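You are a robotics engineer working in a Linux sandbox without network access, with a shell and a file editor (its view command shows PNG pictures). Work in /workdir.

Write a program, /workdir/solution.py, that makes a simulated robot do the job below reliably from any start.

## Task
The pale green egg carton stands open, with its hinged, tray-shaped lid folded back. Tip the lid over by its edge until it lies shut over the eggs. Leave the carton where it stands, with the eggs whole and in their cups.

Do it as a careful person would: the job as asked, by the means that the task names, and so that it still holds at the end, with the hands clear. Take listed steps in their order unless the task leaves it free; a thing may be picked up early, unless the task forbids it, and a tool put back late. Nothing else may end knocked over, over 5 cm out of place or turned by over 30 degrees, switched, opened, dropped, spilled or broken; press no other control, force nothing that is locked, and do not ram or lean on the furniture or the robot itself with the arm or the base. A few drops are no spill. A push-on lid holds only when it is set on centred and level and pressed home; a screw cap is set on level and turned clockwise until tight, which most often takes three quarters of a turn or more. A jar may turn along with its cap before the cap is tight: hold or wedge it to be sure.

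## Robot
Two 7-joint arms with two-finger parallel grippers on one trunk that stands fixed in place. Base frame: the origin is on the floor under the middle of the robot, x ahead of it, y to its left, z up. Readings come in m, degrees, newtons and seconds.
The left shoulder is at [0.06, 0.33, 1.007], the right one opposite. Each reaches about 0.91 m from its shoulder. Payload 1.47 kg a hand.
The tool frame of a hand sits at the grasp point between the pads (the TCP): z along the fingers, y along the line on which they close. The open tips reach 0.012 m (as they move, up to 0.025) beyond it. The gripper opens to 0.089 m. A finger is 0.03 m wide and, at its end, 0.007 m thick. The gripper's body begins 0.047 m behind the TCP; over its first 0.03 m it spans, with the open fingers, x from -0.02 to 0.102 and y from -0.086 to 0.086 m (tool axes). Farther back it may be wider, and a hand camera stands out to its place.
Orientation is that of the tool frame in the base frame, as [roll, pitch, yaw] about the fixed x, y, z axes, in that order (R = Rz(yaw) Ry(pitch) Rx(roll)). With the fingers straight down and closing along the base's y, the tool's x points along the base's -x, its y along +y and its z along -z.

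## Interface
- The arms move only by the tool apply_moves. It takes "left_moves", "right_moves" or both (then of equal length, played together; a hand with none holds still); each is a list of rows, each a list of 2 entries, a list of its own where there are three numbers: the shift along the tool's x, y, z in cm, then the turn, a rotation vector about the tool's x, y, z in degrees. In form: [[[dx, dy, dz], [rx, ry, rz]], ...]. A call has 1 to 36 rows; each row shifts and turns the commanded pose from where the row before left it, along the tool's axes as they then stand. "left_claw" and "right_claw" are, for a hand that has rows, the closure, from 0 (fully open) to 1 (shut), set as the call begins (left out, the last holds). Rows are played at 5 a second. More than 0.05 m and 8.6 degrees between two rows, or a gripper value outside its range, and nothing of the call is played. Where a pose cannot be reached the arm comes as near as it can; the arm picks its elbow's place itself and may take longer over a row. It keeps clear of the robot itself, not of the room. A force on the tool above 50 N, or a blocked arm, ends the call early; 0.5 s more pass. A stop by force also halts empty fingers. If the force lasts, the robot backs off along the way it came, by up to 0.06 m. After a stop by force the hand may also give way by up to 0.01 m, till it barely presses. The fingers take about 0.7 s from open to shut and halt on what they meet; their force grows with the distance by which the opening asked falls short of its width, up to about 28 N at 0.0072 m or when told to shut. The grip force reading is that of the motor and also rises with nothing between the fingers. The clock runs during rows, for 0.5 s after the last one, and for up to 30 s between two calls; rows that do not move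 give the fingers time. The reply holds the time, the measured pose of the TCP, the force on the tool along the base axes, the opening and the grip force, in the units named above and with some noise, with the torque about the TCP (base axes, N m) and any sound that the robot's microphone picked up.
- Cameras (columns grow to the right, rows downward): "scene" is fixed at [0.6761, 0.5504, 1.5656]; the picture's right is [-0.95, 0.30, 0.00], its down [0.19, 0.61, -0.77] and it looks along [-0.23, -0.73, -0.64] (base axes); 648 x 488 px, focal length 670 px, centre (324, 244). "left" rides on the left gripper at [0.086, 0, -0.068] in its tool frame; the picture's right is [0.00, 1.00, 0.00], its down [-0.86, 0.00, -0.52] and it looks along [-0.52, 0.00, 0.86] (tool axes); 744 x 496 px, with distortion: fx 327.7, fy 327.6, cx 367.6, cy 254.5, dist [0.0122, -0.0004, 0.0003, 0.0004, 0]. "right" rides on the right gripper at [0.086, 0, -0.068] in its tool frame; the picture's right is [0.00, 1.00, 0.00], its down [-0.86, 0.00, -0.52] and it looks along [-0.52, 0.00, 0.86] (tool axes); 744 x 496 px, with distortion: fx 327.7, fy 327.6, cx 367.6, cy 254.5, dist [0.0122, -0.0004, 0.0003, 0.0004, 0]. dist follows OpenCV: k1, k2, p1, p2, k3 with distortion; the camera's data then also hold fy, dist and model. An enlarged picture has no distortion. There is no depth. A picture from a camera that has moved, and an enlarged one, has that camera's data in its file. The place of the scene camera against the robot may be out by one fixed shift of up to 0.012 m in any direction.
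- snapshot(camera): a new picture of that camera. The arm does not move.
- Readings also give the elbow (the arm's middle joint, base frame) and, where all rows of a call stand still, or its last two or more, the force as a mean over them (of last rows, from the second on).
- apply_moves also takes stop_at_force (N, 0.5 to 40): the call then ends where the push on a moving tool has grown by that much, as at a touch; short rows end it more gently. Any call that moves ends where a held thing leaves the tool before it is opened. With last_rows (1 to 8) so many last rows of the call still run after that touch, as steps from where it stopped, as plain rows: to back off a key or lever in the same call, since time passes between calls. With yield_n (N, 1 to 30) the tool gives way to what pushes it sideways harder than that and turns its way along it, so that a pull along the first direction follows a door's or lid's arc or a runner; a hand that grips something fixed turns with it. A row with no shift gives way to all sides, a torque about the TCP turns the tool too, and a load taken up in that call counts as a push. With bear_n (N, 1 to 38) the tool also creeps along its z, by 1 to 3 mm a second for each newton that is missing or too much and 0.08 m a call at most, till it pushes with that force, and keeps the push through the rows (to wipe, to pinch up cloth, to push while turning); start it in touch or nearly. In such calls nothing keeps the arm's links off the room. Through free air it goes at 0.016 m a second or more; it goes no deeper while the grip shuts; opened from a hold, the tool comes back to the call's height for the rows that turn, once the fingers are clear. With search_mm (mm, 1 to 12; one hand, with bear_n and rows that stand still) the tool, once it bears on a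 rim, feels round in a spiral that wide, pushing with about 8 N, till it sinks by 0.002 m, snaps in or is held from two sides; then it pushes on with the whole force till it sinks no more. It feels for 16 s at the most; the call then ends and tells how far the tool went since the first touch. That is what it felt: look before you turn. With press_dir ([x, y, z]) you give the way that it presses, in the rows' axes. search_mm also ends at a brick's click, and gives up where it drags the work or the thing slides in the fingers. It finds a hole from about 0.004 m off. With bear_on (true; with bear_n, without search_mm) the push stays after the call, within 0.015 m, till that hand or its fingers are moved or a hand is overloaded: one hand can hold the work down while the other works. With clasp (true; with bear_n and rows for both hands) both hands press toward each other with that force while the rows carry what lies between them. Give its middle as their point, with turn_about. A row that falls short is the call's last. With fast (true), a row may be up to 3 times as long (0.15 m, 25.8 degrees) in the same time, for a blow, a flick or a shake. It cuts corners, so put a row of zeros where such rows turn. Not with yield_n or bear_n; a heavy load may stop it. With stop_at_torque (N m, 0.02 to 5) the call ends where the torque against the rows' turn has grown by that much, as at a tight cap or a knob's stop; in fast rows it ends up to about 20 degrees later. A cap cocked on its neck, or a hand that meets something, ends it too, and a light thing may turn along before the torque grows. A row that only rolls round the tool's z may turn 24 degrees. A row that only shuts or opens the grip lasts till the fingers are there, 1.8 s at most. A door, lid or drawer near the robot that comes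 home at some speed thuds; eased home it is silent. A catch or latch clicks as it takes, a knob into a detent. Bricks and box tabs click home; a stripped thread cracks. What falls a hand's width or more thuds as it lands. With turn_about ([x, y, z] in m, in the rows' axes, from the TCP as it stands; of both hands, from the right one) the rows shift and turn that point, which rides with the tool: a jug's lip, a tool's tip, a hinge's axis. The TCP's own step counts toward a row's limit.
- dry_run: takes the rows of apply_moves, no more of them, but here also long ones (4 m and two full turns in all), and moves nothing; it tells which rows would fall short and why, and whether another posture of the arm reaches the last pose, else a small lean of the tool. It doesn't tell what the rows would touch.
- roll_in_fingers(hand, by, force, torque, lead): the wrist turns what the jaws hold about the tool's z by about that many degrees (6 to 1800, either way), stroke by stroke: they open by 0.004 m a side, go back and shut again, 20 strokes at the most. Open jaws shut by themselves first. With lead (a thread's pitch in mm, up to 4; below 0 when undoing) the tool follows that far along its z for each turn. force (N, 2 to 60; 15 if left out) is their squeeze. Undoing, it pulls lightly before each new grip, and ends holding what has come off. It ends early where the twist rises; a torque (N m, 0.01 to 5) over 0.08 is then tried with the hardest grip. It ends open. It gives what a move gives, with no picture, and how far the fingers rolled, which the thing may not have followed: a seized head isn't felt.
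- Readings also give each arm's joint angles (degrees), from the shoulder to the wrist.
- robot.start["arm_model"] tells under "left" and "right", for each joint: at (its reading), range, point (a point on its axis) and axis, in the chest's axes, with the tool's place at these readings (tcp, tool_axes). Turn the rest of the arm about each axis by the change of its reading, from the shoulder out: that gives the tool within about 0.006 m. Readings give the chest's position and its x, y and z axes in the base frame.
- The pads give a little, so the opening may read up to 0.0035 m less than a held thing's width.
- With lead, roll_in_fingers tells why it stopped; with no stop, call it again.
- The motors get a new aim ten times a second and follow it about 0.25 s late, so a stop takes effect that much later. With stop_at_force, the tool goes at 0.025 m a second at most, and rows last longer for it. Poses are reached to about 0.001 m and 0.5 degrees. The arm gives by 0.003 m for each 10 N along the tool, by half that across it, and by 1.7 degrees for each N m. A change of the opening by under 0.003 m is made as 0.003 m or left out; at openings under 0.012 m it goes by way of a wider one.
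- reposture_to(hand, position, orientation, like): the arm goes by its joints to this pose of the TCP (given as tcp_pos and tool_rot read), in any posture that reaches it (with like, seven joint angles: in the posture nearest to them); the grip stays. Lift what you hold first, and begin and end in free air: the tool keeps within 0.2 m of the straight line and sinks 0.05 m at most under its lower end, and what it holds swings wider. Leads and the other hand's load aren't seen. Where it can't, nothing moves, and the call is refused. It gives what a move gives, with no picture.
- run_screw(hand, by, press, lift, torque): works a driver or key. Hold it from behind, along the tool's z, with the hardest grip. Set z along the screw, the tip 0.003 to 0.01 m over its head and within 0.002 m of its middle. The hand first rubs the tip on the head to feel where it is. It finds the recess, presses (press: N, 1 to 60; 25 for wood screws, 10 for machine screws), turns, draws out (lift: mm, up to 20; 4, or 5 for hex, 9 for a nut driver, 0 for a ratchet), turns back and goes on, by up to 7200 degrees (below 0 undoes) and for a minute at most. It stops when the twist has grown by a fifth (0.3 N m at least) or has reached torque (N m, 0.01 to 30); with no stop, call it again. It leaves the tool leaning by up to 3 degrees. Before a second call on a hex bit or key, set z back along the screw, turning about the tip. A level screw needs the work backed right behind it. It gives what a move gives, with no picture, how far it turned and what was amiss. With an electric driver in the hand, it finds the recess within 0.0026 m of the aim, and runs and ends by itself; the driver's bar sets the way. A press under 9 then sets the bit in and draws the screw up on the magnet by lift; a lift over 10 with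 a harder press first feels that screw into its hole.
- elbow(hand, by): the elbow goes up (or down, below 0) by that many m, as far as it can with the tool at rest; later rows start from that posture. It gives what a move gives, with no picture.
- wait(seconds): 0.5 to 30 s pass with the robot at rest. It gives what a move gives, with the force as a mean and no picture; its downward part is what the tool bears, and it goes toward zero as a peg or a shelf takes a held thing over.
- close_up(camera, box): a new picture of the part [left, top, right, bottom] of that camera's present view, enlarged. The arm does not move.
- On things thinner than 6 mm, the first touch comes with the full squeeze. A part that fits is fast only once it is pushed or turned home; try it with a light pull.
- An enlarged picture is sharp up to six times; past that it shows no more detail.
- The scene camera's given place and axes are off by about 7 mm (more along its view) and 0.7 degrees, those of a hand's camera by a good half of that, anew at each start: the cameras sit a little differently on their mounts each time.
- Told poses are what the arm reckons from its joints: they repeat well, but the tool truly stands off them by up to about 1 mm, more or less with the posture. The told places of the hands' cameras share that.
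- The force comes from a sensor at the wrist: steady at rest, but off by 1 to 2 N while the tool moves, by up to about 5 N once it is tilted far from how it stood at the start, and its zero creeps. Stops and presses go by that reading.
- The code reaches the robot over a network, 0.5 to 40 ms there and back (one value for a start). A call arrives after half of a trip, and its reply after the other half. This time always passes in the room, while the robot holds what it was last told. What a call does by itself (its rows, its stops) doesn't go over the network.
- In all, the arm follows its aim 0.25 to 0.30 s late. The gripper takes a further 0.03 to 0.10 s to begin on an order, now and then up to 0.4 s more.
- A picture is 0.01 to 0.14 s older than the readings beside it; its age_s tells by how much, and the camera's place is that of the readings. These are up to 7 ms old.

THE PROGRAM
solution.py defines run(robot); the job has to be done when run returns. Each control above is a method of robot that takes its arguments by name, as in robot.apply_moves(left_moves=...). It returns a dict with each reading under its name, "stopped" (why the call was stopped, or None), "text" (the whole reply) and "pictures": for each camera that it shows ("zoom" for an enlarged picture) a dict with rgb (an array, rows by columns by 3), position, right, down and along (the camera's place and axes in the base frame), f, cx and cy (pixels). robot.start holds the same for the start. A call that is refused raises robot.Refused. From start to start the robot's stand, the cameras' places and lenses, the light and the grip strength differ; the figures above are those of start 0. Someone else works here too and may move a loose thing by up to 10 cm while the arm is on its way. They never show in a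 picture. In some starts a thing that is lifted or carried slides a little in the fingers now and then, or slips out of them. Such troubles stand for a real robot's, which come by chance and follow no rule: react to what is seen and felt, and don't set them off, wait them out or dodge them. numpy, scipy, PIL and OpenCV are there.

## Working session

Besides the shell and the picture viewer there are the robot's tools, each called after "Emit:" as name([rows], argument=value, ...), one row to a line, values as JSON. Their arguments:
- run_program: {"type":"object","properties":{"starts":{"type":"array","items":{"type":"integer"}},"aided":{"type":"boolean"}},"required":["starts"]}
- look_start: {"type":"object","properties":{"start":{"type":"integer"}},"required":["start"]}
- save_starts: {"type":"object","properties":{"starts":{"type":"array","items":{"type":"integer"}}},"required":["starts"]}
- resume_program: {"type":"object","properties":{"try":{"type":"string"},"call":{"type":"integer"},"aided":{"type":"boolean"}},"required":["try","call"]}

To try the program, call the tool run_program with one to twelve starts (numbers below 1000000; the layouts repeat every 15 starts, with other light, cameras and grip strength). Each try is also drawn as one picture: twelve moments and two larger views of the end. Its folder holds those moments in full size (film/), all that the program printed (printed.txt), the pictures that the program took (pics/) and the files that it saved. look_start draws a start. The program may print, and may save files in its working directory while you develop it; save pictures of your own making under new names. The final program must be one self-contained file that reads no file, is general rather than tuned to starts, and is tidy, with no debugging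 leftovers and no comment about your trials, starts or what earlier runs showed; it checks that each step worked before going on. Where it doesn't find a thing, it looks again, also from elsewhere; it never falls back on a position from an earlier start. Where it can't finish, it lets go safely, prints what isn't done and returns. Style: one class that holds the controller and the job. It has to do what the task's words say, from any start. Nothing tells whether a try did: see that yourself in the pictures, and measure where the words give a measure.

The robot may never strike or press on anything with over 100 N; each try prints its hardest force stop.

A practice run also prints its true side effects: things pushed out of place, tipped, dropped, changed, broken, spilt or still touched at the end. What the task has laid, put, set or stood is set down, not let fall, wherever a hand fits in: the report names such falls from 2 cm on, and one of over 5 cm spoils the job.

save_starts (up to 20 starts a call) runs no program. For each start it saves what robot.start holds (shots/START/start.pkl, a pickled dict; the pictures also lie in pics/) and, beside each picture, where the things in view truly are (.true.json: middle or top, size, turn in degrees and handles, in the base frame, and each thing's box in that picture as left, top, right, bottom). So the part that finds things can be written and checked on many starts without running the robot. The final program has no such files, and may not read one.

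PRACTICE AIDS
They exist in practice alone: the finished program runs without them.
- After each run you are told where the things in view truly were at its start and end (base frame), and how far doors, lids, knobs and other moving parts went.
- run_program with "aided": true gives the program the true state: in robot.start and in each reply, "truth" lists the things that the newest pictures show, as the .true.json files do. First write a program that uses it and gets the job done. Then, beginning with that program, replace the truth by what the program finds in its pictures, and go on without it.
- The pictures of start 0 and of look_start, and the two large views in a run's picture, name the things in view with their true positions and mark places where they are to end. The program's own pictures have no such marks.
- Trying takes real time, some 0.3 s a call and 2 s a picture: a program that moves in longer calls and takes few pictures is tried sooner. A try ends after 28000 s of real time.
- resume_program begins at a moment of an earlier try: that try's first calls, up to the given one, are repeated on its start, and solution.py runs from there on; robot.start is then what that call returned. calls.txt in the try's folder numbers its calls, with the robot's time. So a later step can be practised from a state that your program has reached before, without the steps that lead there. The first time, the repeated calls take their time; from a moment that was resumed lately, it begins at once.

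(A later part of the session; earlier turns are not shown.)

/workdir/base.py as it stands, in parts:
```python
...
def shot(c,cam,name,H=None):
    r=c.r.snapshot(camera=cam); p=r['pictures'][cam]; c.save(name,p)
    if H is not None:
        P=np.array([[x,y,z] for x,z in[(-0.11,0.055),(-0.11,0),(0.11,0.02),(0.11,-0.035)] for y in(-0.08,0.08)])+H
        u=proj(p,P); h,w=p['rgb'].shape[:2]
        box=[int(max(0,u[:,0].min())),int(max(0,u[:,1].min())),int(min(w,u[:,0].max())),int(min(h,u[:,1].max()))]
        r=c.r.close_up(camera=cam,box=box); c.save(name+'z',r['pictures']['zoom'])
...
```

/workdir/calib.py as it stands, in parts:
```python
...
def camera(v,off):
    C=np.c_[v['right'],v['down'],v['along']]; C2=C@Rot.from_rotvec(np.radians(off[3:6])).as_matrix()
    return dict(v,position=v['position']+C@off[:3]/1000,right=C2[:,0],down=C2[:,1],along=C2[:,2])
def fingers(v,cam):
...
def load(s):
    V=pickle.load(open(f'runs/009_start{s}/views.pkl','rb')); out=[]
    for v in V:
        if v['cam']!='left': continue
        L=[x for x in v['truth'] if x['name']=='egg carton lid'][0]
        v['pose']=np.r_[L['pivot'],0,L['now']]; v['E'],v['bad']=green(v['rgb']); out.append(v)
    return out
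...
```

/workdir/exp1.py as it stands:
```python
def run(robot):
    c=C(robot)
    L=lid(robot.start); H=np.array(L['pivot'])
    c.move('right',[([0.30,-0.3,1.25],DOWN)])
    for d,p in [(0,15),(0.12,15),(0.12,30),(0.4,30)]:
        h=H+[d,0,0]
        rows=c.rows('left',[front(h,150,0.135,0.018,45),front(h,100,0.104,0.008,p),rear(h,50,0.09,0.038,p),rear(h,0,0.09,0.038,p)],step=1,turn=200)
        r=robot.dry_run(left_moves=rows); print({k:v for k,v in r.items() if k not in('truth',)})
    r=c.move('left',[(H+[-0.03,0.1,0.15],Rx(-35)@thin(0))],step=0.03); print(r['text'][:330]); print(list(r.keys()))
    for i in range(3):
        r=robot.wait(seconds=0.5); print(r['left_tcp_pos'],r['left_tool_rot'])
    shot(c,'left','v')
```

```bash
cd /workdir; cat > solution.py <<'EOF'
"""Tip the lid of an open egg carton shut by its edge.

The carton is found by fitting its outline to the green parts of the pictures. One finger then
hooks the tab on the lid's free edge and raises the lid along its arc; past upright the other
finger takes over on the lid's outer edge and follows it down.

A carton is the vector (x, y, z, yaw, lid angle): the middle of its hinge in the base frame and
two angles in degrees. Its own axes are: from the hinge across the tray, along the hinge, and up.
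"""
import cv2
import numpy as np
from scipy.spatial.transform import Rotation


def turn(axis, degrees):
    return Rotation.from_euler(axis, degrees, degrees=True).as_matrix()


def ring(inset, radius, height):
    """Points round the carton's rounded outline, drawn in by `inset`, in the carton's axes."""
    arc = np.radians(np.linspace(0, 90, 6))
    quarter = np.c_[np.cos(arc), np.sin(arc)] * radius + np.array([0.053, 0.078]) - inset - radius
    points = np.vstack([quarter * [a, b] for a in (1, -1) for b in (1, -1)]) + [0.053, 0]
    return np.c_[points, np.full(len(points), height)]


def box(xs, ys, zs):
    return np.array([[x, y, z] for x in xs for y in ys for z in zs])


# The carton's convex parts, in metres. The lid and its tab turn about the hinge.
LID = np.vstack([ring(0.0015, 0.018, 0), ring(0.0072, 0.019, 0.0292), ring(0.0118, 0.014, 0.0342)])
TAB = box((0.100, 0.1096), (-0.0184, 0.0184), (0.001, 0.007))
RIM = box((0, 0.106), (-0.078, 0.078), (-0.0037, -0.001))
EGGS = np.vstack([ring(0.004, 0.020, 0.004), ring(0.018, 0.010, 0.028)])
CUPS = np.vstack([ring(0.002, 0.024, -0.004), ring(0.010, 0.016, -0.035)])
PARTS = np.split(np.arange(sum(map(len, (LID, TAB, RIM, EGGS, CUPS)))),
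                 np.cumsum([len(part) for part in (LID, TAB, RIM, EGGS)]))
OUTLINED = 3  # the first three parts give edges; the eggs and cups only hide them
SHUT_ANGLE = 2.0

# Where the fingers bear on the lid: distance from the hinge and height over the lid's rim.
ON_TAB = (0.1035, 0.0075)
ON_EDGE = (0.089, 0.036)

# The hand.
FULL_OPENING = 0.089
OPENING = 0.029
FINGER_END = 0.007
FINGER_REACH = 0.0247
FINGERS_DOWN = np.diag([-1.0, 1.0, -1.0])
STEEPEST_PITCHES = (15, 25, 35)
FLATTEST_PITCH = 45
GUARD_FORCE = 10.0
PRESS_FORCE = 4.0

# Viewpoints of the left hand, mirrored for the right: TCP from the hinge, pitch, lean, roll.
VIEWPOINTS = (((-0.05, 0.0, 0.16), 10, 0, 0),
              ((-0.02, 0.10, 0.16), 0, 35, 90),
              ((-0.13, 0.0, 0.15), 45, 0, 90))

# How far a fit may be expected to move the carton, and a camera on its mount (m and degrees).
ANYWHERE = (0.05, 0.05, 0.05, 20, 10)
ON_COUNTER = (0.01, 0.01, 0.0001, 5, 10)
LOOSE_MOUNT = (0.004, 0.004, 0.006, 0.4, 0.4, 0.4)
FIXED_MOUNT = (0,) * 6
GOOD_MATCH = 0.6


class CartonCloser:
    """Moves the arms, measures the carton and shuts its lid."""

    def __init__(self, robot):
        self.robot = robot
        self.reading = robot.start
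        self.mounts = {camera: np.zeros(6) for camera in ("scene", "left", "right")}
        self.hand = None
        self.carton = None
        self.steepest = STEEPEST_PITCHES[0]
        self.tab_depth = 0.0
        self.clicked = False

    # ---- the job ----

    def run(self):
        try:
            self.park("left")
            self.park("right")
            self.find_carton()
            self.survey(VIEWPOINTS)
            for _ in range(5):
                if self.carton[4] < SHUT_ANGLE:
                    break
                self.tip_lid()
                self.withdraw()
                self.survey(VIEWPOINTS[1:])
            if self.carton[4] < SHUT_ANGLE:
                print(f"Done: the lid lies shut (measured {self.carton[4]:.1f} degrees).")
            else:
                print(f"Not done: the lid still stands {self.carton[4]:.0f} degrees open.")
        except (RuntimeError, self.robot.Refused) as trouble:
            print(f"Not done: the lid was not seen shut, as {trouble}.")
        if self.hand:
            self.withdraw()
            self.park(self.hand)

    def find_carton(self):
        """Search all cameras' pictures; failing that, carry the hands to other places."""
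        for lookout in (None, (0.45, 0.15), (0.52, 0.35), (0.35, 0.45)):
            if lookout:
                for hand in ("left", "right"):
                    place = np.array([lookout[0], self.side(hand) * lookout[1], self.lookout_height()])
                    self.move(hand, [(place, turn("y", -15) @ FINGERS_DOWN)], claw=0.0)
            for camera in ("scene", "left", "right"):
                match, carton = self.search(self.look(camera))
                if match > GOOD_MATCH:
                    self.carton = carton
                    self.choose_hand(keep=lookout is None)
                    return
        raise RuntimeError("the carton is not in sight")

    def choose_hand(self, keep):
        """Take the nearer hand, and have the other one wait out of the way."""
        previous = self.hand
        if previous is None or self.side(previous) * self.carton[1] < -0.03:
            self.hand = "left" if self.carton[1] > -0.03 else "right"
        if not keep or previous not in (None, self.hand):
            self.park("right" if self.hand == "left" else "left")

    def survey(self, viewpoints):
        """Measure the carton from several sides, which also tells how the camera truly sits."""
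        for _ in range(4):
            views = []
            for offset, pitch, lean, roll in viewpoints:
                place = self.carton[:3] + turn("z", self.carton[3]) @ (
                    np.array(offset) * [1, self.side(self.hand), 1])
                self.move(self.hand, [(place, self.attitude(pitch, lean, roll))], claw=0.0)
                view = self.look(self.hand)
                match, carton = self.search(view, self.carton)
                if match < GOOD_MATCH:
                    self.find_carton()
                    break
                self.carton = carton
                views.append(view)
            else:
                carton, mount = self.fit(views, self.carton, ANYWHERE, 24, LOOSE_MOUNT)
                if min(self.match(view, carton, mount) for view in views) > GOOD_MATCH:
                    self.carton, self.mounts[self.hand] = carton, mount
                    return
            print("The views of the carton disagree; looking again.")
            viewpoints = VIEWPOINTS
        raise RuntimeError("the carton could not be measured")

    def tip_lid(self):
        """Swing the lid shut in stages, and give up the swing as soon as a stage fails."""
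        self.choose_pitch()
        self.clicked = False
        behind = self.carton[4] + 6
        aimed_at = self.carton
        if not self.move(self.hand, [self.contact(behind, 0.07), self.contact(behind, 0.03)],
                         claw=1 - OPENING / FULL_OPENING, step=0.015):
            return
        if not self.track(aimed_at[4]) or np.linalg.norm(self.carton[:3] - aimed_at[:3]) > 0.004:
            print("The carton is not where it was; measuring it again.")
            return

        angle, lead_in = behind, [self.contact(behind)]
        for goal in [stage for stage in (120, 55) if stage < behind - 15] + [0]:
            angles = np.linspace(angle, goal, int(np.ceil((angle - goal) / 5)) + 1)[1:]
            if not self.move(self.hand, lead_in + [self.contact(a) for a in angles], step=0.012,
                             stop_at_force=GUARD_FORCE):
                print("The swing met resistance or fell short.")
                self.tab_depth -= 0.002
                return
            if goal > 0 and not self.track(goal):
                print("The lid did not follow the finger.")
                self.tab_depth = min(self.tab_depth + 0.0015, 0.003)
                return
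            angle, lead_in = goal, []

        if not self.clicked:
            place, attitude = self.contact(0)
            self.move(self.hand, [(place - [0, 0, 0.006], attitude)], step=0.001,
                      stop_at_force=PRESS_FORCE)

    def choose_pitch(self):
        """Take the most upright hand with which the whole swing is in reach."""
        for self.steepest in STEEPEST_PITCHES:
            swing = [self.contact(angle) for angle in np.linspace(self.carton[4], 0, 6)]
            rows = self.rows(self.hand, swing, step=1.0, twist=180)
            if "fall short" not in self.robot.dry_run(**{self.hand + "_moves": rows})["text"]:
                return
        raise RuntimeError("the lid is out of reach")

    def contact(self, angle, clearance=0.0):
        """The tool pose that bears on the lid at this angle, or stands radially clear of it."""
        pitch = np.clip(angle - 100, self.steepest, FLATTEST_PITCH)
        if angle >= pitch + 65:
            radius, height = ON_TAB[0] - self.tab_depth, ON_TAB[1]
            fingertip = OPENING / 2 + FINGER_END
        else:
            radius, height = ON_EDGE
            height += FINGER_END * np.sin(np.radians(max(0, pitch - angle)))
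            fingertip = -OPENING / 2
        on_lid = turn("y", -angle) @ [radius + clearance, 0, height]
        from_tcp = turn("y", -pitch) @ [fingertip, 0, -FINGER_REACH]
        place = self.carton[:3] + turn("z", self.carton[3]) @ (on_lid - from_tcp)
        return place, self.attitude(pitch, 0, 90)

    def attitude(self, pitch, lean, roll):
        """Fingers down, rolled, pitched toward the tray and leant along the hinge."""
        side = self.side(self.hand)
        return (turn("z", self.carton[3]) @ turn("x", -side * lean) @ turn("y", -pitch)
                @ turn("z", side * roll) @ FINGERS_DOWN)

    def withdraw(self):
        """Draw the fingers straight back from the lid, then rise above its whole sweep."""
        place, attitude = self.pose(self.hand)
        safe_height = self.carton[2] + 0.15
        if place[2] < safe_height - 0.01:
            back = place - 0.04 * attitude[:, 2]
            above = np.r_[back[:2], max(back[2], safe_height)]
            self.move(self.hand, [(back, attitude), (above, attitude)], step=0.015)

    def park(self, hand):
        """Bring a hand, open, to its own side of the robot."""
        place = np.array([0.32, self.side(hand) * 0.28, self.lookout_height()])
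        self.move(hand, [(place, FINGERS_DOWN)], claw=0.0)

    def lookout_height(self):
        return self.reading["chest position"][2] + 0.22

    # ---- motion ----

    @staticmethod
    def side(hand):
        return 1 if hand == "left" else -1

    def pose(self, hand):
        return np.array(self.reading[hand + "_tcp_pos"]), turn("xyz", self.reading[hand + "_tool_rot"])

    def rows(self, hand, poses, step, twist=7):
        """Rows that lead straight from the hand's present pose through the given ones."""
        place, attitude = self.pose(hand)
        rows = []
        for next_place, next_attitude in poses:
            shift = next_place - place
            swing = Rotation.from_matrix(attitude.T @ next_attitude).as_rotvec(degrees=True)
            count = int(np.ceil(max(np.linalg.norm(shift) / step, np.linalg.norm(swing) / twist, 1)))
            for _ in range(count):
                rows.append([(attitude.T @ shift * 100 / count).tolist(), (swing / count).tolist()])
                attitude = attitude @ Rotation.from_rotvec(swing / count, degrees=True).as_matrix()
            place = next_place
        return rows

    def move(self, hand, poses, claw=None, step=0.03, **options):
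        """Lead a hand through the poses and let it settle; tell whether it reached the last."""
        rows = self.rows(hand, poses, step) + [[[0, 0, 0], [0, 0, 0]]] * 2
        if claw is not None:
            options[hand + "_claw"] = claw
        for first in range(0, len(rows), 36):
            self.reading = self.robot.apply_moves(**{hand + "_moves": rows[first:first + 36]}, **options)
            self.clicked |= "click" in self.reading["text"]
            if self.reading["stopped"]:
                return False
        return np.linalg.norm(self.pose(hand)[0] - poses[-1][0]) < 0.005

    # ---- vision ----

    def look(self, camera):
        return self.prepare(camera, self.robot.snapshot(camera=camera)["pictures"][camera])

    def prepare(self, camera, picture):
        """Add to a picture how green each pixel is, and which pixels can't show that."""
        rgb = picture["rgb"].astype(np.float32) + 4
        smooth = cv2.GaussianBlur(rgb, (0, 0), 2)
        exposed = smooth[(smooth.min(2) > 20) & (smooth.max(2) < 235)]
        cast = np.median(exposed / exposed[:, 1:2], axis=0)
        greenness = (rgb / cast) @ np.float32([-0.6, 1, -0.4])
        red, green, blue = cv2.split(smooth / cast)
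        blind = (smooth.max(2) > 248) | (abs(red - blue) > 0.35 * green + 10)
        blind = cv2.dilate(blind.astype(np.uint8), np.ones((5, 5)))
        view = dict(picture, camera=camera, greenness=greenness, blind=blind)
        if camera != "scene":
            place, attitude = self.pose(camera)
            pad = self.reading[camera + "_grip_width"] / 2
            finger = np.vstack([box((-0.019, 0.019), (pad - 0.003, pad + 0.012), (0.028,)),
                                box((-0.019, 0.019), (pad - 0.003, pad + 0.035), (-0.04,))])
            for side in (1, -1):
                points = place + (finger * [1, side, 1]) @ attitude.T
                self.fill(blind, self.project(view, points, self.mounts[camera]))
        patches = (green - 0.6 * red - 0.4 * blue > 0.05 * green + 1.5) & (blind == 0)
        view["patches"] = cv2.morphologyEx(patches.astype(np.uint8), cv2.MORPH_OPEN, np.ones((3, 3)))
        return view

    @staticmethod
    def fill(mask, pixels):
        cv2.fillConvexPoly(mask, cv2.convexHull(np.int32(pixels.round())), 1)

    @staticmethod
    def project(view, points, mount):
        """The pixels of points in the base frame, for a camera displaced by `mount`."""
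        axes = np.c_[view["right"], view["down"], view["along"]]
        local = ((points - view["position"]) @ axes - mount[:3]) @ cv2.Rodrigues(np.radians(mount[3:]))[0]
        x, y = np.clip(local[:, :2] / np.maximum(local[:, 2:], 0.01), -3, 3).T
        k1, k2, p1, p2, k3 = view.get("dist", np.zeros(5))
        r = x * x + y * y
        radial = 1 + r * (k1 + r * (k2 + r * k3))
        x, y = (x * radial + 2 * p1 * x * y + p2 * (r + 2 * x * x),
                y * radial + 2 * p2 * x * y + p1 * (r + 2 * y * y))
        return np.c_[view["cx"] + view["f"] * x, view["cy"] + view.get("fy", view["f"]) * y]

    @staticmethod
    def model(carton):
        """The points of all the carton's parts in the base frame."""
        lid = np.vstack([LID, TAB]) @ turn("y", -carton[4]).T
        return carton[:3] + np.vstack([lid, RIM, EGGS, CUPS]) @ turn("z", carton[3]).T

    def search(self, view, expected=None):
        """The best match in a picture and its carton; an expected carton is tried first."""
        mount = self.mounts[view["camera"]]
        best = (0.0, None)
        for guess in self.guesses(view, expected):
            size = np.ptp(self.project(view, self.model(guess), mount), axis=0).max()
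            carton, _ = self.fit([view], guess, ANYWHERE, min(0.1 * size, 40))
            if -5 < carton[4] < 160:
                match = self.match(view, carton, mount) * self.coverage(view, carton, mount)
                best = max(best, (match, carton), key=lambda found: found[0])
            if best[0] > 0.85:
                break
        return best

    def guesses(self, view, expected):
        """Cartons to start a fit from: the expected one, then those shaped like a green patch."""
        if expected is not None:
            for angle in (expected[4], 0, 150, 75):
                yield np.r_[expected[:4], angle]
        joined = cv2.morphologyEx(view["patches"], cv2.MORPH_CLOSE, np.ones((11, 11)))
        blobs = cv2.findContours(joined, cv2.RETR_EXTERNAL, cv2.CHAIN_APPROX_SIMPLE)[0]
        for blob in sorted(blobs, key=cv2.contourArea, reverse=True)[:3]:
            if cv2.contourArea(blob) > 1000:
                laid = [self.lay_over(view, cv2.convexHull(np.float32(blob)), yaw, angle)
                        for yaw in range(-180, 180, 20) for angle in (150, 100, 60, 0)]
                yield from [carton for _, carton in sorted(laid, key=lambda one: -one[0])[:10]]

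    def lay_over(self, view, hull, yaw, angle):
        """Place a carton so that it appears with a hull's middle and size; also give the overlap."""
        def area_and_middle(outline):
            moments = cv2.moments(outline)
            return moments["m00"], np.array([moments["m10"], moments["m01"]]) / moments["m00"]

        area, middle = area_and_middle(hull)
        axes = np.c_[view["right"], view["down"], view["along"]]
        points = self.model(np.array([0, 0, 0, yaw, angle], float))
        aim, depth = middle, 0.15 * view["f"] / np.sqrt(area)
        for _ in range(4):
            ray = axes @ np.r_[(aim - [view["cx"], view["cy"]]) / view["f"], 1]
            hinge = view["position"] + depth * ray - points.mean(0)
            drawn = cv2.convexHull(np.float32(self.project(view, points + hinge, np.zeros(6))))
            drawn_area, drawn_middle = area_and_middle(drawn)
            aim = aim + middle - drawn_middle
            depth = max(0.12, depth * np.sqrt(drawn_area / area))
        shared = cv2.intersectConvexConvex(hull, drawn)[0]
        return shared / (area + drawn_area - shared), np.r_[hinge, yaw, angle]

    def track(self, angle):
        """Check from where the hand is that the lid has this angle, and update the carton."""
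        view = self.look(self.hand)
        carton, mount = self.fit([view], np.r_[self.carton[:4], angle], ON_COUNTER, 24)
        seen = self.match(view, carton, mount) > GOOD_MATCH and abs(carton[4] - angle) < 8
        if seen:
            self.carton = carton
        return seen

    def fit(self, views, carton, spread, reach, mount_spread=FIXED_MOUNT):
        """Draw the carton's outline onto the edges within `reach` pixels, narrowing that down."""
        start = np.r_[carton, self.mounts[views[0]["camera"]]]
        spread = np.r_[spread, mount_spread]
        free = np.flatnonzero(spread)
        basis = np.diag(spread)[free]
        change = np.zeros(len(free))

        def misses(change):
            state = start + change @ basis
            points = self.model(state[:5])
            return np.concatenate([self.misses(self.project(view, points, state[5:]), found)
                                   for view, found in zip(views, edges)])

        for reach in np.geomspace(max(reach, 3), 3, 7).round():
            state = start + change @ basis
            edges = [self.edges(view, state[:5], state[5:], reach) for view in views]
            strength = np.concatenate([found["strength"] for found in edges])
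            slopes = np.array([misses(change + 1e-3 * unit) for unit in np.eye(len(free))])
            miss = misses(change)
            slopes = (slopes - miss) / 1e-3
            step = np.zeros(len(free))
            for _ in range(4):
                weighted = slopes * strength / (1 + ((miss + step @ slopes) * 4 / reach) ** 2)
                step = -np.linalg.solve(weighted @ slopes.T + 4 * np.eye(len(free)),
                                        weighted @ miss + 4 * change)
            change += step
        state = start + change @ basis
        return state[:5], state[5:]

    def edges(self, view, carton, mount, reach):
        """For spots along the visible outline, where the green ends within `reach` pixels."""
        pixels = self.project(view, self.model(carton), mount)
        limit = np.array(view["blind"].shape[::-1]) - 1
        spots = []
        for part in PARTS[:OUTLINED]:
            hidden = view["blind"].copy()
            hidden[[0, -1]] = hidden[:, [0, -1]] = 1
            for other in PARTS:
                if other is not part:
                    self.fill(hidden, pixels[other])
            first = part[cv2.convexHull(np.float32(pixels[part]), returnPoints=False)[:, 0]]
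            second = np.roll(first, -1)
            sides = pixels[second] - pixels[first]
            lengths = np.linalg.norm(sides, axis=1)
            along = np.arange(0, lengths.sum(), 4.0)
            index = np.searchsorted(np.cumsum(lengths), along, "right")
            share = 1 - (np.cumsum(lengths)[index] - along) / lengths[index]
            spot = pixels[first[index]] + sides[index] * share[:, None]
            normal = sides[index, ::-1] * [1, -1] / lengths[index, None]
            probes = np.int32(np.clip([spot + normal * out for out in (-1, 3, 6)], 0, limit))
            free = ~hidden[probes[..., 1], probes[..., 0]].any(0)
            spots.append(np.c_[first[index], second[index], share, spot, normal][free])
        spots = np.vstack(spots)
        spot, normal = spots[:, 3:5], spots[:, 5:7]

        across = np.arange(-reach - 4, reach + 4.1, 0.5)
        profile = np.zeros((len(spots), len(across)))
        for aside in (-3, -1.5, 0, 1.5, 3) if len(spots) else ():
            line = (spot + normal[:, ::-1] * [aside, -aside])[:, None] + normal[:, None] * across[:, None]
            profile += cv2.remap(view["greenness"], np.float32(line - 0.5), None, cv2.INTER_LINEAR,
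                                 borderMode=cv2.BORDER_REPLICATE) / 5
        taps = np.arange(-4, 4.1, 0.5)
        kernel = -taps * np.exp(-taps ** 2 / 4.5)
        drop = np.lib.stride_tricks.sliding_window_view(profile, len(taps), axis=1) @ kernel
        drop /= kernel[taps < 0].sum()
        peak = drop[:, 1:-1].argmax(1) + 1
        before, top, after = (drop[np.arange(len(peak)), peak + k] for k in (-1, 0, 1))
        fine = np.clip(0.5 * (before - after) / np.minimum(before - 2 * top + after, -1e-6), -1, 1)
        return {"ends": spots[:, :2].astype(int), "share": spots[:, 2:3], "normal": normal,
                "edge": spot + normal * (0.5 * (peak + fine) - reach)[:, None],
                "strength": np.clip((top - 2) / 4, 0, 1) ** 2}

    @staticmethod
    def misses(pixels, edges):
        """How many pixels the outline lies outside each edge that was found for it."""
        first, second = pixels[edges["ends"][:, 0]], pixels[edges["ends"][:, 1]]
        return ((first + (second - first) * edges["share"] - edges["edge"]) * edges["normal"]).sum(1)

    def match(self, view, carton, mount):
        """The share of the visible outline that lies on an edge; little outline counts for less."""
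        edges = self.edges(view, carton, mount, 6)
        miss = self.misses(self.project(view, self.model(carton), mount), edges)
        return np.sum((abs(miss) < 2) & (edges["strength"] > 0.02)) / max(len(miss), 60)

    def coverage(self, view, carton, mount):
        """The share of the green that touches the carton's silhouette which lies within it."""
        pixels = self.project(view, self.model(carton), mount)
        silhouette = np.zeros_like(view["patches"])
        for part in PARTS:
            self.fill(silhouette, pixels[part])
        silhouette = cv2.dilate(silhouette, np.ones((9, 9)))
        labels = cv2.connectedComponents(view["patches"] | silhouette)[1]
        nearby = np.isin(labels, np.unique(labels[silhouette > 0])) & (view["patches"] > 0)
        return np.sum(nearby & (silhouette > 0)) / max(nearby.sum(), 1000)


def run(robot):
    CartonCloser(robot).run()
EOF
cp solution.py v1.py
cat > t4.py <<'EOF'
import pickle,json,sys,time,types,numpy as np,glob
import solution as S
np.set_printoptions(precision=1,suppress=True,linewidth=200)
for i in map(int,sys.argv[1:]):
    st=pickle.load(open(f'shots/{i}/start.pkl','rb')); c=S.CartonCloser(types.SimpleNamespace(start=st))
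    H=[t for cam in ('scene','left','right') for t in json.load(open(f'shots/{i}/pics/000_{cam}.true.json'))['things'] if t['name']=='egg carton lid'][0]['pivot']
    o=f'{i:4d}'
    for cam in ('scene','left','right'):
        t=time.time(); m,k=c.search(c.prepare(cam,st['pictures'][cam]))
        o+=f' | {m:.2f} '+(str(((k-np.r_[H,0,150])*[1000,1000,1000,1,1]).round().astype(int).tolist()) if k is not None else '-')+f' {time.time()-t:.1f}s'
    print(o)
EOF
python3 t4.py $(seq 0 14)
```

```text
   0 | 0.55 [-23, -80, -69, -1, 0] 0.2s | 0.45 [104, -19, -134, 1, 0] 0.2s | 0.21 [276, 3, -248, 88, -92] 0.2s
   1 | 1.00 [11, 3, 5, -1, 0] 0.1s | 0.57 [-40, -9, -28, 0, -56] 0.2s | 0.44 [113, 37, -169, -1, -2] 0.2s
   2 | 1.00 [0, -5, 10, 0, 0] 0.1s | 0.54 [6, -46, -91, -1, -36] 0.2s | 0.48 [88, 11, -125, -1, -1] 0.2s
   3 | 0.80 [5, -12, 20, 0, 0] 0.4s | 0.26 [292, -63, -308, -159, 2] 0.2s | 0.23 [334, 57, -365, 85, -47] 0.2s
   4 | 1.00 [-7, -11, 8, 1, 1] 0.1s | 0.36 [-10, -14, -59, 0, -49] 0.2s | 0.54 [40, 28, -89, 0, -3] 0.4s
   5 | 0.58 [-34, -71, -59, 1, 0] 0.2s | 0.94 [-1, -4, -10, 0, 0] 0.2s | 0.87 [-8, 7, -7, 0, -6] 0.1s
   6 | 0.88 [-8, 8, 2, 0, 1] 0.1s | 0.12 [409, -57, -371, -97, -92] 0.2s | 0.17 [417, 109, -462, 81, -47] 0.2s
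   7 | 0.93 [2, -3, 11, 0, -1] 0.1s | 0.24 [202, -36, -267, -167, 1] 0.2s | 1.00 [3, 2, 8, 0, 0] 0.1s
   8 | 0.60 [-25, -108, -75, 1, -1] 0.2s | 0.53 [75, -12, -100, 0, 1] 0.2s | 1.00 [8, 4, -1, 0, 1] 0.1s
   9 | 0.99 [-5, 11, 5, 0, -1] 0.1s | 0.11 [346, -70, -399, -105, -50] 0.2s | 0.21 [321, 44, -329, 84, -48] 0.2s
  10 | 0.99 [-9, -6, 10, 0, 1] 0.1s | 0.39 [9, -45, -92, -1, -48] 0.2s | 0.55 [78, 17, -114, -1, 0] 0.2s
  11 | 0.28 [-58, 213, -98, -123, -148] 0.2s | 0.58 [-5, -30, -84, -1, -36] 0.2s | 0.96 [6, 2, -12, 0, 1] 0.1s
  12 | 1.00 [5, -2, 4, 1, 0] 0.1s | 0.19 [186, 2, -261, -89, -90] 0.2s | 0.56 [51, 14, -82, -1, 0] 0.2s
  13 | 1.00 [2, -6, 6, 0, 0] 0.1s | 0.81 [3, -3, -5, 0, 1] 0.2s | 0.45 [110, 21, -143, -2, -1] 0.2s
  14 | 0.41 [-55, 133, -139, 1, -7] 0.2s | 0.39 [82, -21, -118, 0, -2] 0.2s | 0.43 [-5, 19, -68, 2, -50] 0.2s
```

```bash
cd /workdir && cat solution.py
```

```text
"""Tip the lid of an open egg carton shut by its edge.

The carton is found by fitting its outline to the green parts of the pictures. One finger then
hooks the tab on the lid's free edge and raises the lid along its arc; past upright the other
finger takes over on the lid's outer edge and follows it down.

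A carton is the vector (x, y, z, yaw, lid angle): the middle of its hinge in the base frame and
two angles in degrees. Its own axes are: from the hinge across the tray, along the hinge, and up.
"""
import cv2
import numpy as np
from scipy.spatial.transform import Rotation


def turn(axis, degrees):
    return Rotation.from_euler(axis, degrees, degrees=True).as_matrix()


def ring(inset, radius, height):
    """Points round the carton's rounded outline, drawn in by `inset`, in the carton's axes."""
    arc = np.radians(np.linspace(0, 90, 6))
    quarter = np.c_[np.cos(arc), np.sin(arc)] * radius + np.array([0.053, 0.078]) - inset - radius
    points = np.vstack([quarter * [a, b] for a in (1, -1) for b in (1, -1)]) + [0.053, 0]
    return np.c_[points, np.full(len(points), height)]


def box(xs, ys, zs):
    return np.array([[x, y, z] for x in xs for y in ys for z in zs])


# The carton's convex parts, in metres. The lid and its tab turn about the hinge.
LID = np.vstack([ring(0.0015, 0.018, 0), ring(0.0072, 0.019, 0.0292), ring(0.0118, 0.014, 0.0342)])
TAB = box((0.100, 0.1096), (-0.0184, 0.0184), (0.001, 0.007))
RIM = box((0, 0.106), (-0.078, 0.078), (-0.0037, -0.001))
EGGS = np.vstack([ring(0.004, 0.020, 0.004), ring(0.018, 0.010, 0.028)])
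CUPS = np.vstack([ring(0.002, 0.024, -0.004), ring(0.010, 0.016, -0.035)])
PARTS = np.split(np.arange(sum(map(len, (LID, TAB, RIM, EGGS, CUPS)))),
                 np.cumsum([len(part) for part in (LID, TAB, RIM, EGGS)]))
OUTLINED = 3  # the first three parts give edges; the eggs and cups only hide them
SHUT_ANGLE = 2.0

# Where the fingers bear on the lid: distance from the hinge and height over the lid's rim.
ON_TAB = (0.1035, 0.0075)
ON_EDGE = (0.089, 0.036)

# The hand.
FULL_OPENING = 0.089
OPENING = 0.029
FINGER_END = 0.007
FINGER_REACH = 0.0247
FINGERS_DOWN = np.diag([-1.0, 1.0, -1.0])
STEEPEST_PITCHES = (15, 25, 35)
FLATTEST_PITCH = 45
GUARD_FORCE = 10.0
PRESS_FORCE = 4.0

# Viewpoints of the left hand, mirrored for the right: TCP from the hinge, pitch, lean, roll.
VIEWPOINTS = (((-0.05, 0.0, 0.16), 10, 0, 0),
              ((-0.02, 0.10, 0.16), 0, 35, 90),
              ((-0.13, 0.0, 0.15), 45, 0, 90))

# How far a fit may be expected to move the carton, and a camera on its mount (m and degrees).
ANYWHERE = (0.05, 0.05, 0.05, 20, 10)
ON_COUNTER = (0.01, 0.01, 0.0001, 5, 10)
LOOSE_MOUNT = (0.004, 0.004, 0.006, 0.4, 0.4, 0.4)
FIXED_MOUNT = (0,) * 6
GOOD_MATCH = 0.6


class CartonCloser:
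    """Moves the arms, measures the carton and shuts its lid."""

    def __init__(self, robot):
        self.robot = robot
        self.reading = robot.start
        self.mounts = {camera: np.zeros(6) for camera in ("scene", "left", "right")}
        self.hand = None
        self.carton = None
        self.steepest = STEEPEST_PITCHES[0]
        self.tab_depth = 0.0
        self.clicked = False

    # ---- the job ----

    def run(self):
        try:
            self.park("left")
            self.park("right")
            self.find_carton()
            self.survey(VIEWPOINTS)
            for _ in range(5):
                if self.carton[4] < SHUT_ANGLE:
                    break
                self.tip_lid()
                self.withdraw()
                self.survey(VIEWPOINTS[1:])
            if self.carton[4] < SHUT_ANGLE:
                print(f"Done: the lid lies shut (measured {self.carton[4]:.1f} degrees).")
            else:
                print(f"Not done: the lid still stands {self.carton[4]:.0f} degrees open.")
        except (RuntimeError, self.robot.Refused) as trouble:
            print(f"Not done: the lid was not seen shut, as {trouble}.")
        if self.hand:
            self.withdraw()
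            self.park(self.hand)

    def find_carton(self):
        """Search all cameras' pictures; failing that, carry the hands to other places."""
        for lookout in (None, (0.45, 0.15), (0.52, 0.35), (0.35, 0.45)):
            if lookout:
                for hand in ("left", "right"):
                    place = np.array([lookout[0], self.side(hand) * lookout[1], self.lookout_height()])
                    self.move(hand, [(place, turn("y", -15) @ FINGERS_DOWN)], claw=0.0)
            for camera in ("scene", "left", "right"):
                match, carton = self.search(self.look(camera))
                if match > GOOD_MATCH:
                    self.carton = carton
                    self.choose_hand(keep=lookout is None)
                    return
        raise RuntimeError("the carton is not in sight")

    def choose_hand(self, keep):
        """Take the nearer hand, and have the other one wait out of the way."""
        previous = self.hand
        if previous is None or self.side(previous) * self.carton[1] < -0.03:
            self.hand = "left" if self.carton[1] > -0.03 else "right"
        if not keep or previous not in (None, self.hand):
            self.park("right" if self.hand == "left" else "left")

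    def survey(self, viewpoints):
        """Measure the carton from several sides, which also tells how the camera truly sits."""
        for _ in range(4):
            views = []
            for offset, pitch, lean, roll in viewpoints:
                place = self.carton[:3] + turn("z", self.carton[3]) @ (
                    np.array(offset) * [1, self.side(self.hand), 1])
                self.move(self.hand, [(place, self.attitude(pitch, lean, roll))], claw=0.0)
                view = self.look(self.hand)
                match, carton = self.search(view, self.carton)
                if match < GOOD_MATCH:
                    self.find_carton()
                    break
                self.carton = carton
                views.append(view)
            else:
                carton, mount = self.fit(views, self.carton, ANYWHERE, 24, LOOSE_MOUNT)
                if min(self.match(view, carton, mount) for view in views) > GOOD_MATCH:
                    self.carton, self.mounts[self.hand] = carton, mount
                    return
            print("The views of the carton disagree; looking again.")
            viewpoints = VIEWPOINTS
        raise RuntimeError("the carton could not be measured")

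    def tip_lid(self):
        """Swing the lid shut in stages, and give up the swing as soon as a stage fails."""
        self.choose_pitch()
        self.clicked = False
        behind = self.carton[4] + 6
        aimed_at = self.carton
        if not self.move(self.hand, [self.contact(behind, 0.07), self.contact(behind, 0.03)],
                         claw=1 - OPENING / FULL_OPENING, step=0.015):
            return
        if not self.track(aimed_at[4]) or np.linalg.norm(self.carton[:3] - aimed_at[:3]) > 0.004:
            print("The carton is not where it was; measuring it again.")
            return

        angle, lead_in = behind, [self.contact(behind)]
        for goal in [stage for stage in (120, 55) if stage < behind - 15] + [0]:
            angles = np.linspace(angle, goal, int(np.ceil((angle - goal) / 5)) + 1)[1:]
            if not self.move(self.hand, lead_in + [self.contact(a) for a in angles], step=0.012,
                             stop_at_force=GUARD_FORCE):
                print("The swing met resistance or fell short.")
                self.tab_depth -= 0.002
                return
            if goal > 0 and not self.track(goal):
                print("The lid did not follow the finger.")
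                self.tab_depth = min(self.tab_depth + 0.0015, 0.003)
                return
            angle, lead_in = goal, []

        if not self.clicked:
            place, attitude = self.contact(0)
            self.move(self.hand, [(place - [0, 0, 0.006], attitude)], step=0.001,
                      stop_at_force=PRESS_FORCE)

    def choose_pitch(self):
        """Take the most upright hand with which the whole swing is in reach."""
        for self.steepest in STEEPEST_PITCHES:
            swing = [self.contact(angle) for angle in np.linspace(self.carton[4], 0, 6)]
            rows = self.rows(self.hand, swing, step=1.0, twist=180)
            if "fall short" not in self.robot.dry_run(**{self.hand + "_moves": rows})["text"]:
                return
        raise RuntimeError("the lid is out of reach")

    def contact(self, angle, clearance=0.0):
        """The tool pose that bears on the lid at this angle, or stands radially clear of it."""
        pitch = np.clip(angle - 100, self.steepest, FLATTEST_PITCH)
        if angle >= pitch + 65:
            radius, height = ON_TAB[0] - self.tab_depth, ON_TAB[1]
            fingertip = OPENING / 2 + FINGER_END
        else:
            radius, height = ON_EDGE
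            height += FINGER_END * np.sin(np.radians(max(0, pitch - angle)))
            fingertip = -OPENING / 2
        on_lid = turn("y", -angle) @ [radius + clearance, 0, height]
        from_tcp = turn("y", -pitch) @ [fingertip, 0, -FINGER_REACH]
        place = self.carton[:3] + turn("z", self.carton[3]) @ (on_lid - from_tcp)
        return place, self.attitude(pitch, 0, 90)

    def attitude(self, pitch, lean, roll):
        """Fingers down, rolled, pitched toward the tray and leant along the hinge."""
        side = self.side(self.hand)
        return (turn("z", self.carton[3]) @ turn("x", -side * lean) @ turn("y", -pitch)
                @ turn("z", side * roll) @ FINGERS_DOWN)

    def withdraw(self):
        """Draw the fingers straight back from the lid, then rise above its whole sweep."""
        place, attitude = self.pose(self.hand)
        safe_height = self.carton[2] + 0.15
        if place[2] < safe_height - 0.01:
            back = place - 0.04 * attitude[:, 2]
            above = np.r_[back[:2], max(back[2], safe_height)]
            self.move(self.hand, [(back, attitude), (above, attitude)], step=0.015)

    def park(self, hand):
        """Bring a hand, open, to its own side of the robot."""
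        place = np.array([0.32, self.side(hand) * 0.28, self.lookout_height()])
        self.move(hand, [(place, FINGERS_DOWN)], claw=0.0)

    def lookout_height(self):
        return self.reading["chest position"][2] + 0.22

    # ---- motion ----

    @staticmethod
    def side(hand):
        return 1 if hand == "left" else -1

    def pose(self, hand):
        return np.array(self.reading[hand + "_tcp_pos"]), turn("xyz", self.reading[hand + "_tool_rot"])

    def rows(self, hand, poses, step, twist=7):
        """Rows that lead straight from the hand's present pose through the given ones."""
        place, attitude = self.pose(hand)
        rows = []
        for next_place, next_attitude in poses:
            shift = next_place - place
            swing = Rotation.from_matrix(attitude.T @ next_attitude).as_rotvec(degrees=True)
            count = int(np.ceil(max(np.linalg.norm(shift) / step, np.linalg.norm(swing) / twist, 1)))
            for _ in range(count):
                rows.append([(attitude.T @ shift * 100 / count).tolist(), (swing / count).tolist()])
                attitude = attitude @ Rotation.from_rotvec(swing / count, degrees=True).as_matrix()
            place = next_place
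        return rows

    def move(self, hand, poses, claw=None, step=0.03, **options):
        """Lead a hand through the poses and let it settle; tell whether it reached the last."""
        rows = self.rows(hand, poses, step) + [[[0, 0, 0], [0, 0, 0]]] * 2
        if claw is not None:
            options[hand + "_claw"] = claw
        for first in range(0, len(rows), 36):
            self.reading = self.robot.apply_moves(**{hand + "_moves": rows[first:first + 36]}, **options)
            self.clicked |= "click" in self.reading["text"]
            if self.reading["stopped"]:
                return False
        return np.linalg.norm(self.pose(hand)[0] - poses[-1][0]) < 0.005

    # ---- vision ----

    def look(self, camera):
        return self.prepare(camera, self.robot.snapshot(camera=camera)["pictures"][camera])

    def prepare(self, camera, picture):
        """Add to a picture how green each pixel is, and which pixels can't show that."""
        rgb = picture["rgb"].astype(np.float32) + 4
        smooth = cv2.GaussianBlur(rgb, (0, 0), 2)
        exposed = smooth[(smooth.min(2) > 20) & (smooth.max(2) < 235)]
        cast = np.median(exposed / exposed[:, 1:2], axis=0)
        greenness = (rgb / cast) @ np.float32([-0.6, 1, -0.4])
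        red, green, blue = cv2.split(smooth / cast)
        blind = (smooth.max(2) > 248) | (abs(red - blue) > 0.35 * green + 10)
        blind = cv2.dilate(blind.astype(np.uint8), np.ones((5, 5)))
        view = dict(picture, camera=camera, greenness=greenness, blind=blind)
        if camera != "scene":
            place, attitude = self.pose(camera)
            pad = self.reading[camera + "_grip_width"] / 2
            finger = np.vstack([box((-0.019, 0.019), (pad - 0.003, pad + 0.012), (0.028,)),
                                box((-0.019, 0.019), (pad - 0.003, pad + 0.035), (-0.04,))])
            for side in (1, -1):
                points = place + (finger * [1, side, 1]) @ attitude.T
                self.fill(blind, self.project(view, points, self.mounts[camera]))
        patches = (green - 0.6 * red - 0.4 * blue > 0.05 * green + 1.5) & (blind == 0)
        view["patches"] = cv2.morphologyEx(patches.astype(np.uint8), cv2.MORPH_OPEN, np.ones((3, 3)))
        return view

    @staticmethod
    def fill(mask, pixels):
        cv2.fillConvexPoly(mask, cv2.convexHull(np.int32(pixels.round())), 1)

    @staticmethod
    def project(view, points, mount):
        """The pixels of points in the base frame, for a camera displaced by `mount`."""
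        axes = np.c_[view["right"], view["down"], view["along"]]
        local = ((points - view["position"]) @ axes - mount[:3]) @ cv2.Rodrigues(np.radians(mount[3:]))[0]
        x, y = np.clip(local[:, :2] / np.maximum(local[:, 2:], 0.01), -3, 3).T
        k1, k2, p1, p2, k3 = view.get("dist", np.zeros(5))
        r = x * x + y * y
        radial = 1 + r * (k1 + r * (k2 + r * k3))
        x, y = (x * radial + 2 * p1 * x * y + p2 * (r + 2 * x * x),
                y * radial + 2 * p2 * x * y + p1 * (r + 2 * y * y))
        return np.c_[view["cx"] + view["f"] * x, view["cy"] + view.get("fy", view["f"]) * y]

    @staticmethod
    def model(carton):
        """The points of all the carton's parts in the base frame."""
        lid = np.vstack([LID, TAB]) @ turn("y", -carton[4]).T
        return carton[:3] + np.vstack([lid, RIM, EGGS, CUPS]) @ turn("z", carton[3]).T

    def search(self, view, expected=None):
        """The best match in a picture and its carton; an expected carton is tried first."""
        mount = self.mounts[view["camera"]]
        best = (0.0, None)
        for guess in self.guesses(view, expected):
            size = np.ptp(self.project(view, self.model(guess), mount), axis=0).max()
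            carton, _ = self.fit([view], guess, ANYWHERE, min(0.1 * size, 40))
            if -5 < carton[4] < 160:
                match = self.match(view, carton, mount) * self.coverage(view, carton, mount)
                best = max(best, (match, carton), key=lambda found: found[0])
            if best[0] > 0.85:
                break
        return best

    def guesses(self, view, expected):
        """Cartons to start a fit from: the expected one, then those shaped like a green patch."""
        if expected is not None:
            for angle in (expected[4], 0, 150, 75):
                yield np.r_[expected[:4], angle]
        joined = cv2.morphologyEx(view["patches"], cv2.MORPH_CLOSE, np.ones((11, 11)))
        blobs = cv2.findContours(joined, cv2.RETR_EXTERNAL, cv2.CHAIN_APPROX_SIMPLE)[0]
        for blob in sorted(blobs, key=cv2.contourArea, reverse=True)[:3]:
            if cv2.contourArea(blob) > 1000:
                laid = [self.lay_over(view, cv2.convexHull(np.float32(blob)), yaw, angle)
                        for yaw in range(-180, 180, 20) for angle in (150, 100, 60, 0)]
                yield from [carton for _, carton in sorted(laid, key=lambda one: -one[0])[:10]]

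    def lay_over(self, view, hull, yaw, angle):
        """Place a carton so that it appears with a hull's middle and size; also give the overlap."""
        def area_and_middle(outline):
            moments = cv2.moments(outline)
            return moments["m00"], np.array([moments["m10"], moments["m01"]]) / moments["m00"]

        area, middle = area_and_middle(hull)
        axes = np.c_[view["right"], view["down"], view["along"]]
        points = self.model(np.array([0, 0, 0, yaw, angle], float))
        aim, depth = middle, 0.15 * view["f"] / np.sqrt(area)
        for _ in range(4):
            ray = axes @ np.r_[(aim - [view["cx"], view["cy"]]) / view["f"], 1]
            hinge = view["position"] + depth * ray - points.mean(0)
            drawn = cv2.convexHull(np.float32(self.project(view, points + hinge, np.zeros(6))))
            drawn_area, drawn_middle = area_and_middle(drawn)
            aim = aim + middle - drawn_middle
            depth = max(0.12, depth * np.sqrt(drawn_area / area))
        shared = cv2.intersectConvexConvex(hull, drawn)[0]
        return shared / (area + drawn_area - shared), np.r_[hinge, yaw, angle]

    def track(self, angle):
        """Check from where the hand is that the lid has this angle, and update the carton."""
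        view = self.look(self.hand)
        carton, mount = self.fit([view], np.r_[self.carton[:4], angle], ON_COUNTER, 24)
        seen = self.match(view, carton, mount) > GOOD_MATCH and abs(carton[4] - angle) < 8
        if seen:
            self.carton = carton
        return seen

    def fit(self, views, carton, spread, reach, mount_spread=FIXED_MOUNT):
        """Draw the carton's outline onto the edges within `reach` pixels, narrowing that down."""
        start = np.r_[carton, self.mounts[views[0]["camera"]]]
        spread = np.r_[spread, mount_spread]
        free = np.flatnonzero(spread)
        basis = np.diag(spread)[free]
        change = np.zeros(len(free))

        def misses(change):
            state = start + change @ basis
            points = self.model(state[:5])
            return np.concatenate([self.misses(self.project(view, points, state[5:]), found)
                                   for view, found in zip(views, edges)])

        for reach in np.geomspace(max(reach, 3), 3, 7).round():
            state = start + change @ basis
            edges = [self.edges(view, state[:5], state[5:], reach) for view in views]
            strength = np.concatenate([found["strength"] for found in edges])
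            slopes = np.array([misses(change + 1e-3 * unit) for unit in np.eye(len(free))])
            miss = misses(change)
            slopes = (slopes - miss) / 1e-3
            step = np.zeros(len(free))
            for _ in range(4):
                weighted = slopes * strength / (1 + ((miss + step @ slopes) * 4 / reach) ** 2)
                step = -np.linalg.solve(weighted @ slopes.T + 4 * np.eye(len(free)),
                                        weighted @ miss + 4 * change)
            change += step
        state = start + change @ basis
        return state[:5], state[5:]

    def edges(self, view, carton, mount, reach):
        """For spots along the visible outline, where the green ends within `reach` pixels."""
        pixels = self.project(view, self.model(carton), mount)
        limit = np.array(view["blind"].shape[::-1]) - 1
        spots = []
        for part in PARTS[:OUTLINED]:
            hidden = view["blind"].copy()
            hidden[[0, -1]] = hidden[:, [0, -1]] = 1
            for other in PARTS:
                if other is not part:
                    self.fill(hidden, pixels[other])
            first = part[cv2.convexHull(np.float32(pixels[part]), returnPoints=False)[:, 0]]
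            second = np.roll(first, -1)
            sides = pixels[second] - pixels[first]
            lengths = np.linalg.norm(sides, axis=1)
            along = np.arange(0, lengths.sum(), 4.0)
            index = np.searchsorted(np.cumsum(lengths), along, "right")
            share = 1 - (np.cumsum(lengths)[index] - along) / lengths[index]
            spot = pixels[first[index]] + sides[index] * share[:, None]
            normal = sides[index, ::-1] * [1, -1] / lengths[index, None]
            probes = np.int32(np.clip([spot + normal * out for out in (-1, 3, 6)], 0, limit))
            free = ~hidden[probes[..., 1], probes[..., 0]].any(0)
            spots.append(np.c_[first[index], second[index], share, spot, normal][free])
        spots = np.vstack(spots)
        spot, normal = spots[:, 3:5], spots[:, 5:7]

        across = np.arange(-reach - 4, reach + 4.1, 0.5)
        profile = np.zeros((len(spots), len(across)))
        for aside in (-3, -1.5, 0, 1.5, 3) if len(spots) else ():
            line = (spot + normal[:, ::-1] * [aside, -aside])[:, None] + normal[:, None] * across[:, None]
            profile += cv2.remap(view["greenness"], np.float32(line - 0.5), None, cv2.INTER_LINEAR,
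                                 borderMode=cv2.BORDER_REPLICATE) / 5
        taps = np.arange(-4, 4.1, 0.5)
        kernel = -taps * np.exp(-taps ** 2 / 4.5)
        drop = np.lib.stride_tricks.sliding_window_view(profile, len(taps), axis=1) @ kernel
        drop /= kernel[taps < 0].sum()
        peak = drop[:, 1:-1].argmax(1) + 1
        before, top, after = (drop[np.arange(len(peak)), peak + k] for k in (-1, 0, 1))
        fine = np.clip(0.5 * (before - after) / np.minimum(before - 2 * top + after, -1e-6), -1, 1)
        return {"ends": spots[:, :2].astype(int), "share": spots[:, 2:3], "normal": normal,
                "edge": spot + normal * (0.5 * (peak + fine) - reach)[:, None],
                "strength": np.clip((top - 2) / 4, 0, 1) ** 2}

    @staticmethod
    def misses(pixels, edges):
        """How many pixels the outline lies outside each edge that was found for it."""
        first, second = pixels[edges["ends"][:, 0]], pixels[edges["ends"][:, 1]]
        return ((first + (second - first) * edges["share"] - edges["edge"]) * edges["normal"]).sum(1)

    def match(self, view, carton, mount):
        """The share of the visible outline that lies on an edge; little outline counts for less."""
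        edges = self.edges(view, carton, mount, 6)
        miss = self.misses(self.project(view, self.model(carton), mount), edges)
        return np.sum((abs(miss) < 2) & (edges["strength"] > 0.02)) / max(len(miss), 60)

    def coverage(self, view, carton, mount):
        """The share of the green that touches the carton's silhouette which lies within it."""
        pixels = self.project(view, self.model(carton), mount)
        silhouette = np.zeros_like(view["patches"])
        for part in PARTS:
            self.fill(silhouette, pixels[part])
        silhouette = cv2.dilate(silhouette, np.ones((9, 9)))
        labels = cv2.connectedComponents(view["patches"] | silhouette)[1]
        nearby = np.isin(labels, np.unique(labels[silhouette > 0])) & (view["patches"] > 0)
        return np.sum(nearby & (silhouette > 0)) / max(nearby.sum(), 1000)


def run(robot):
    CartonCloser(robot).run()
```

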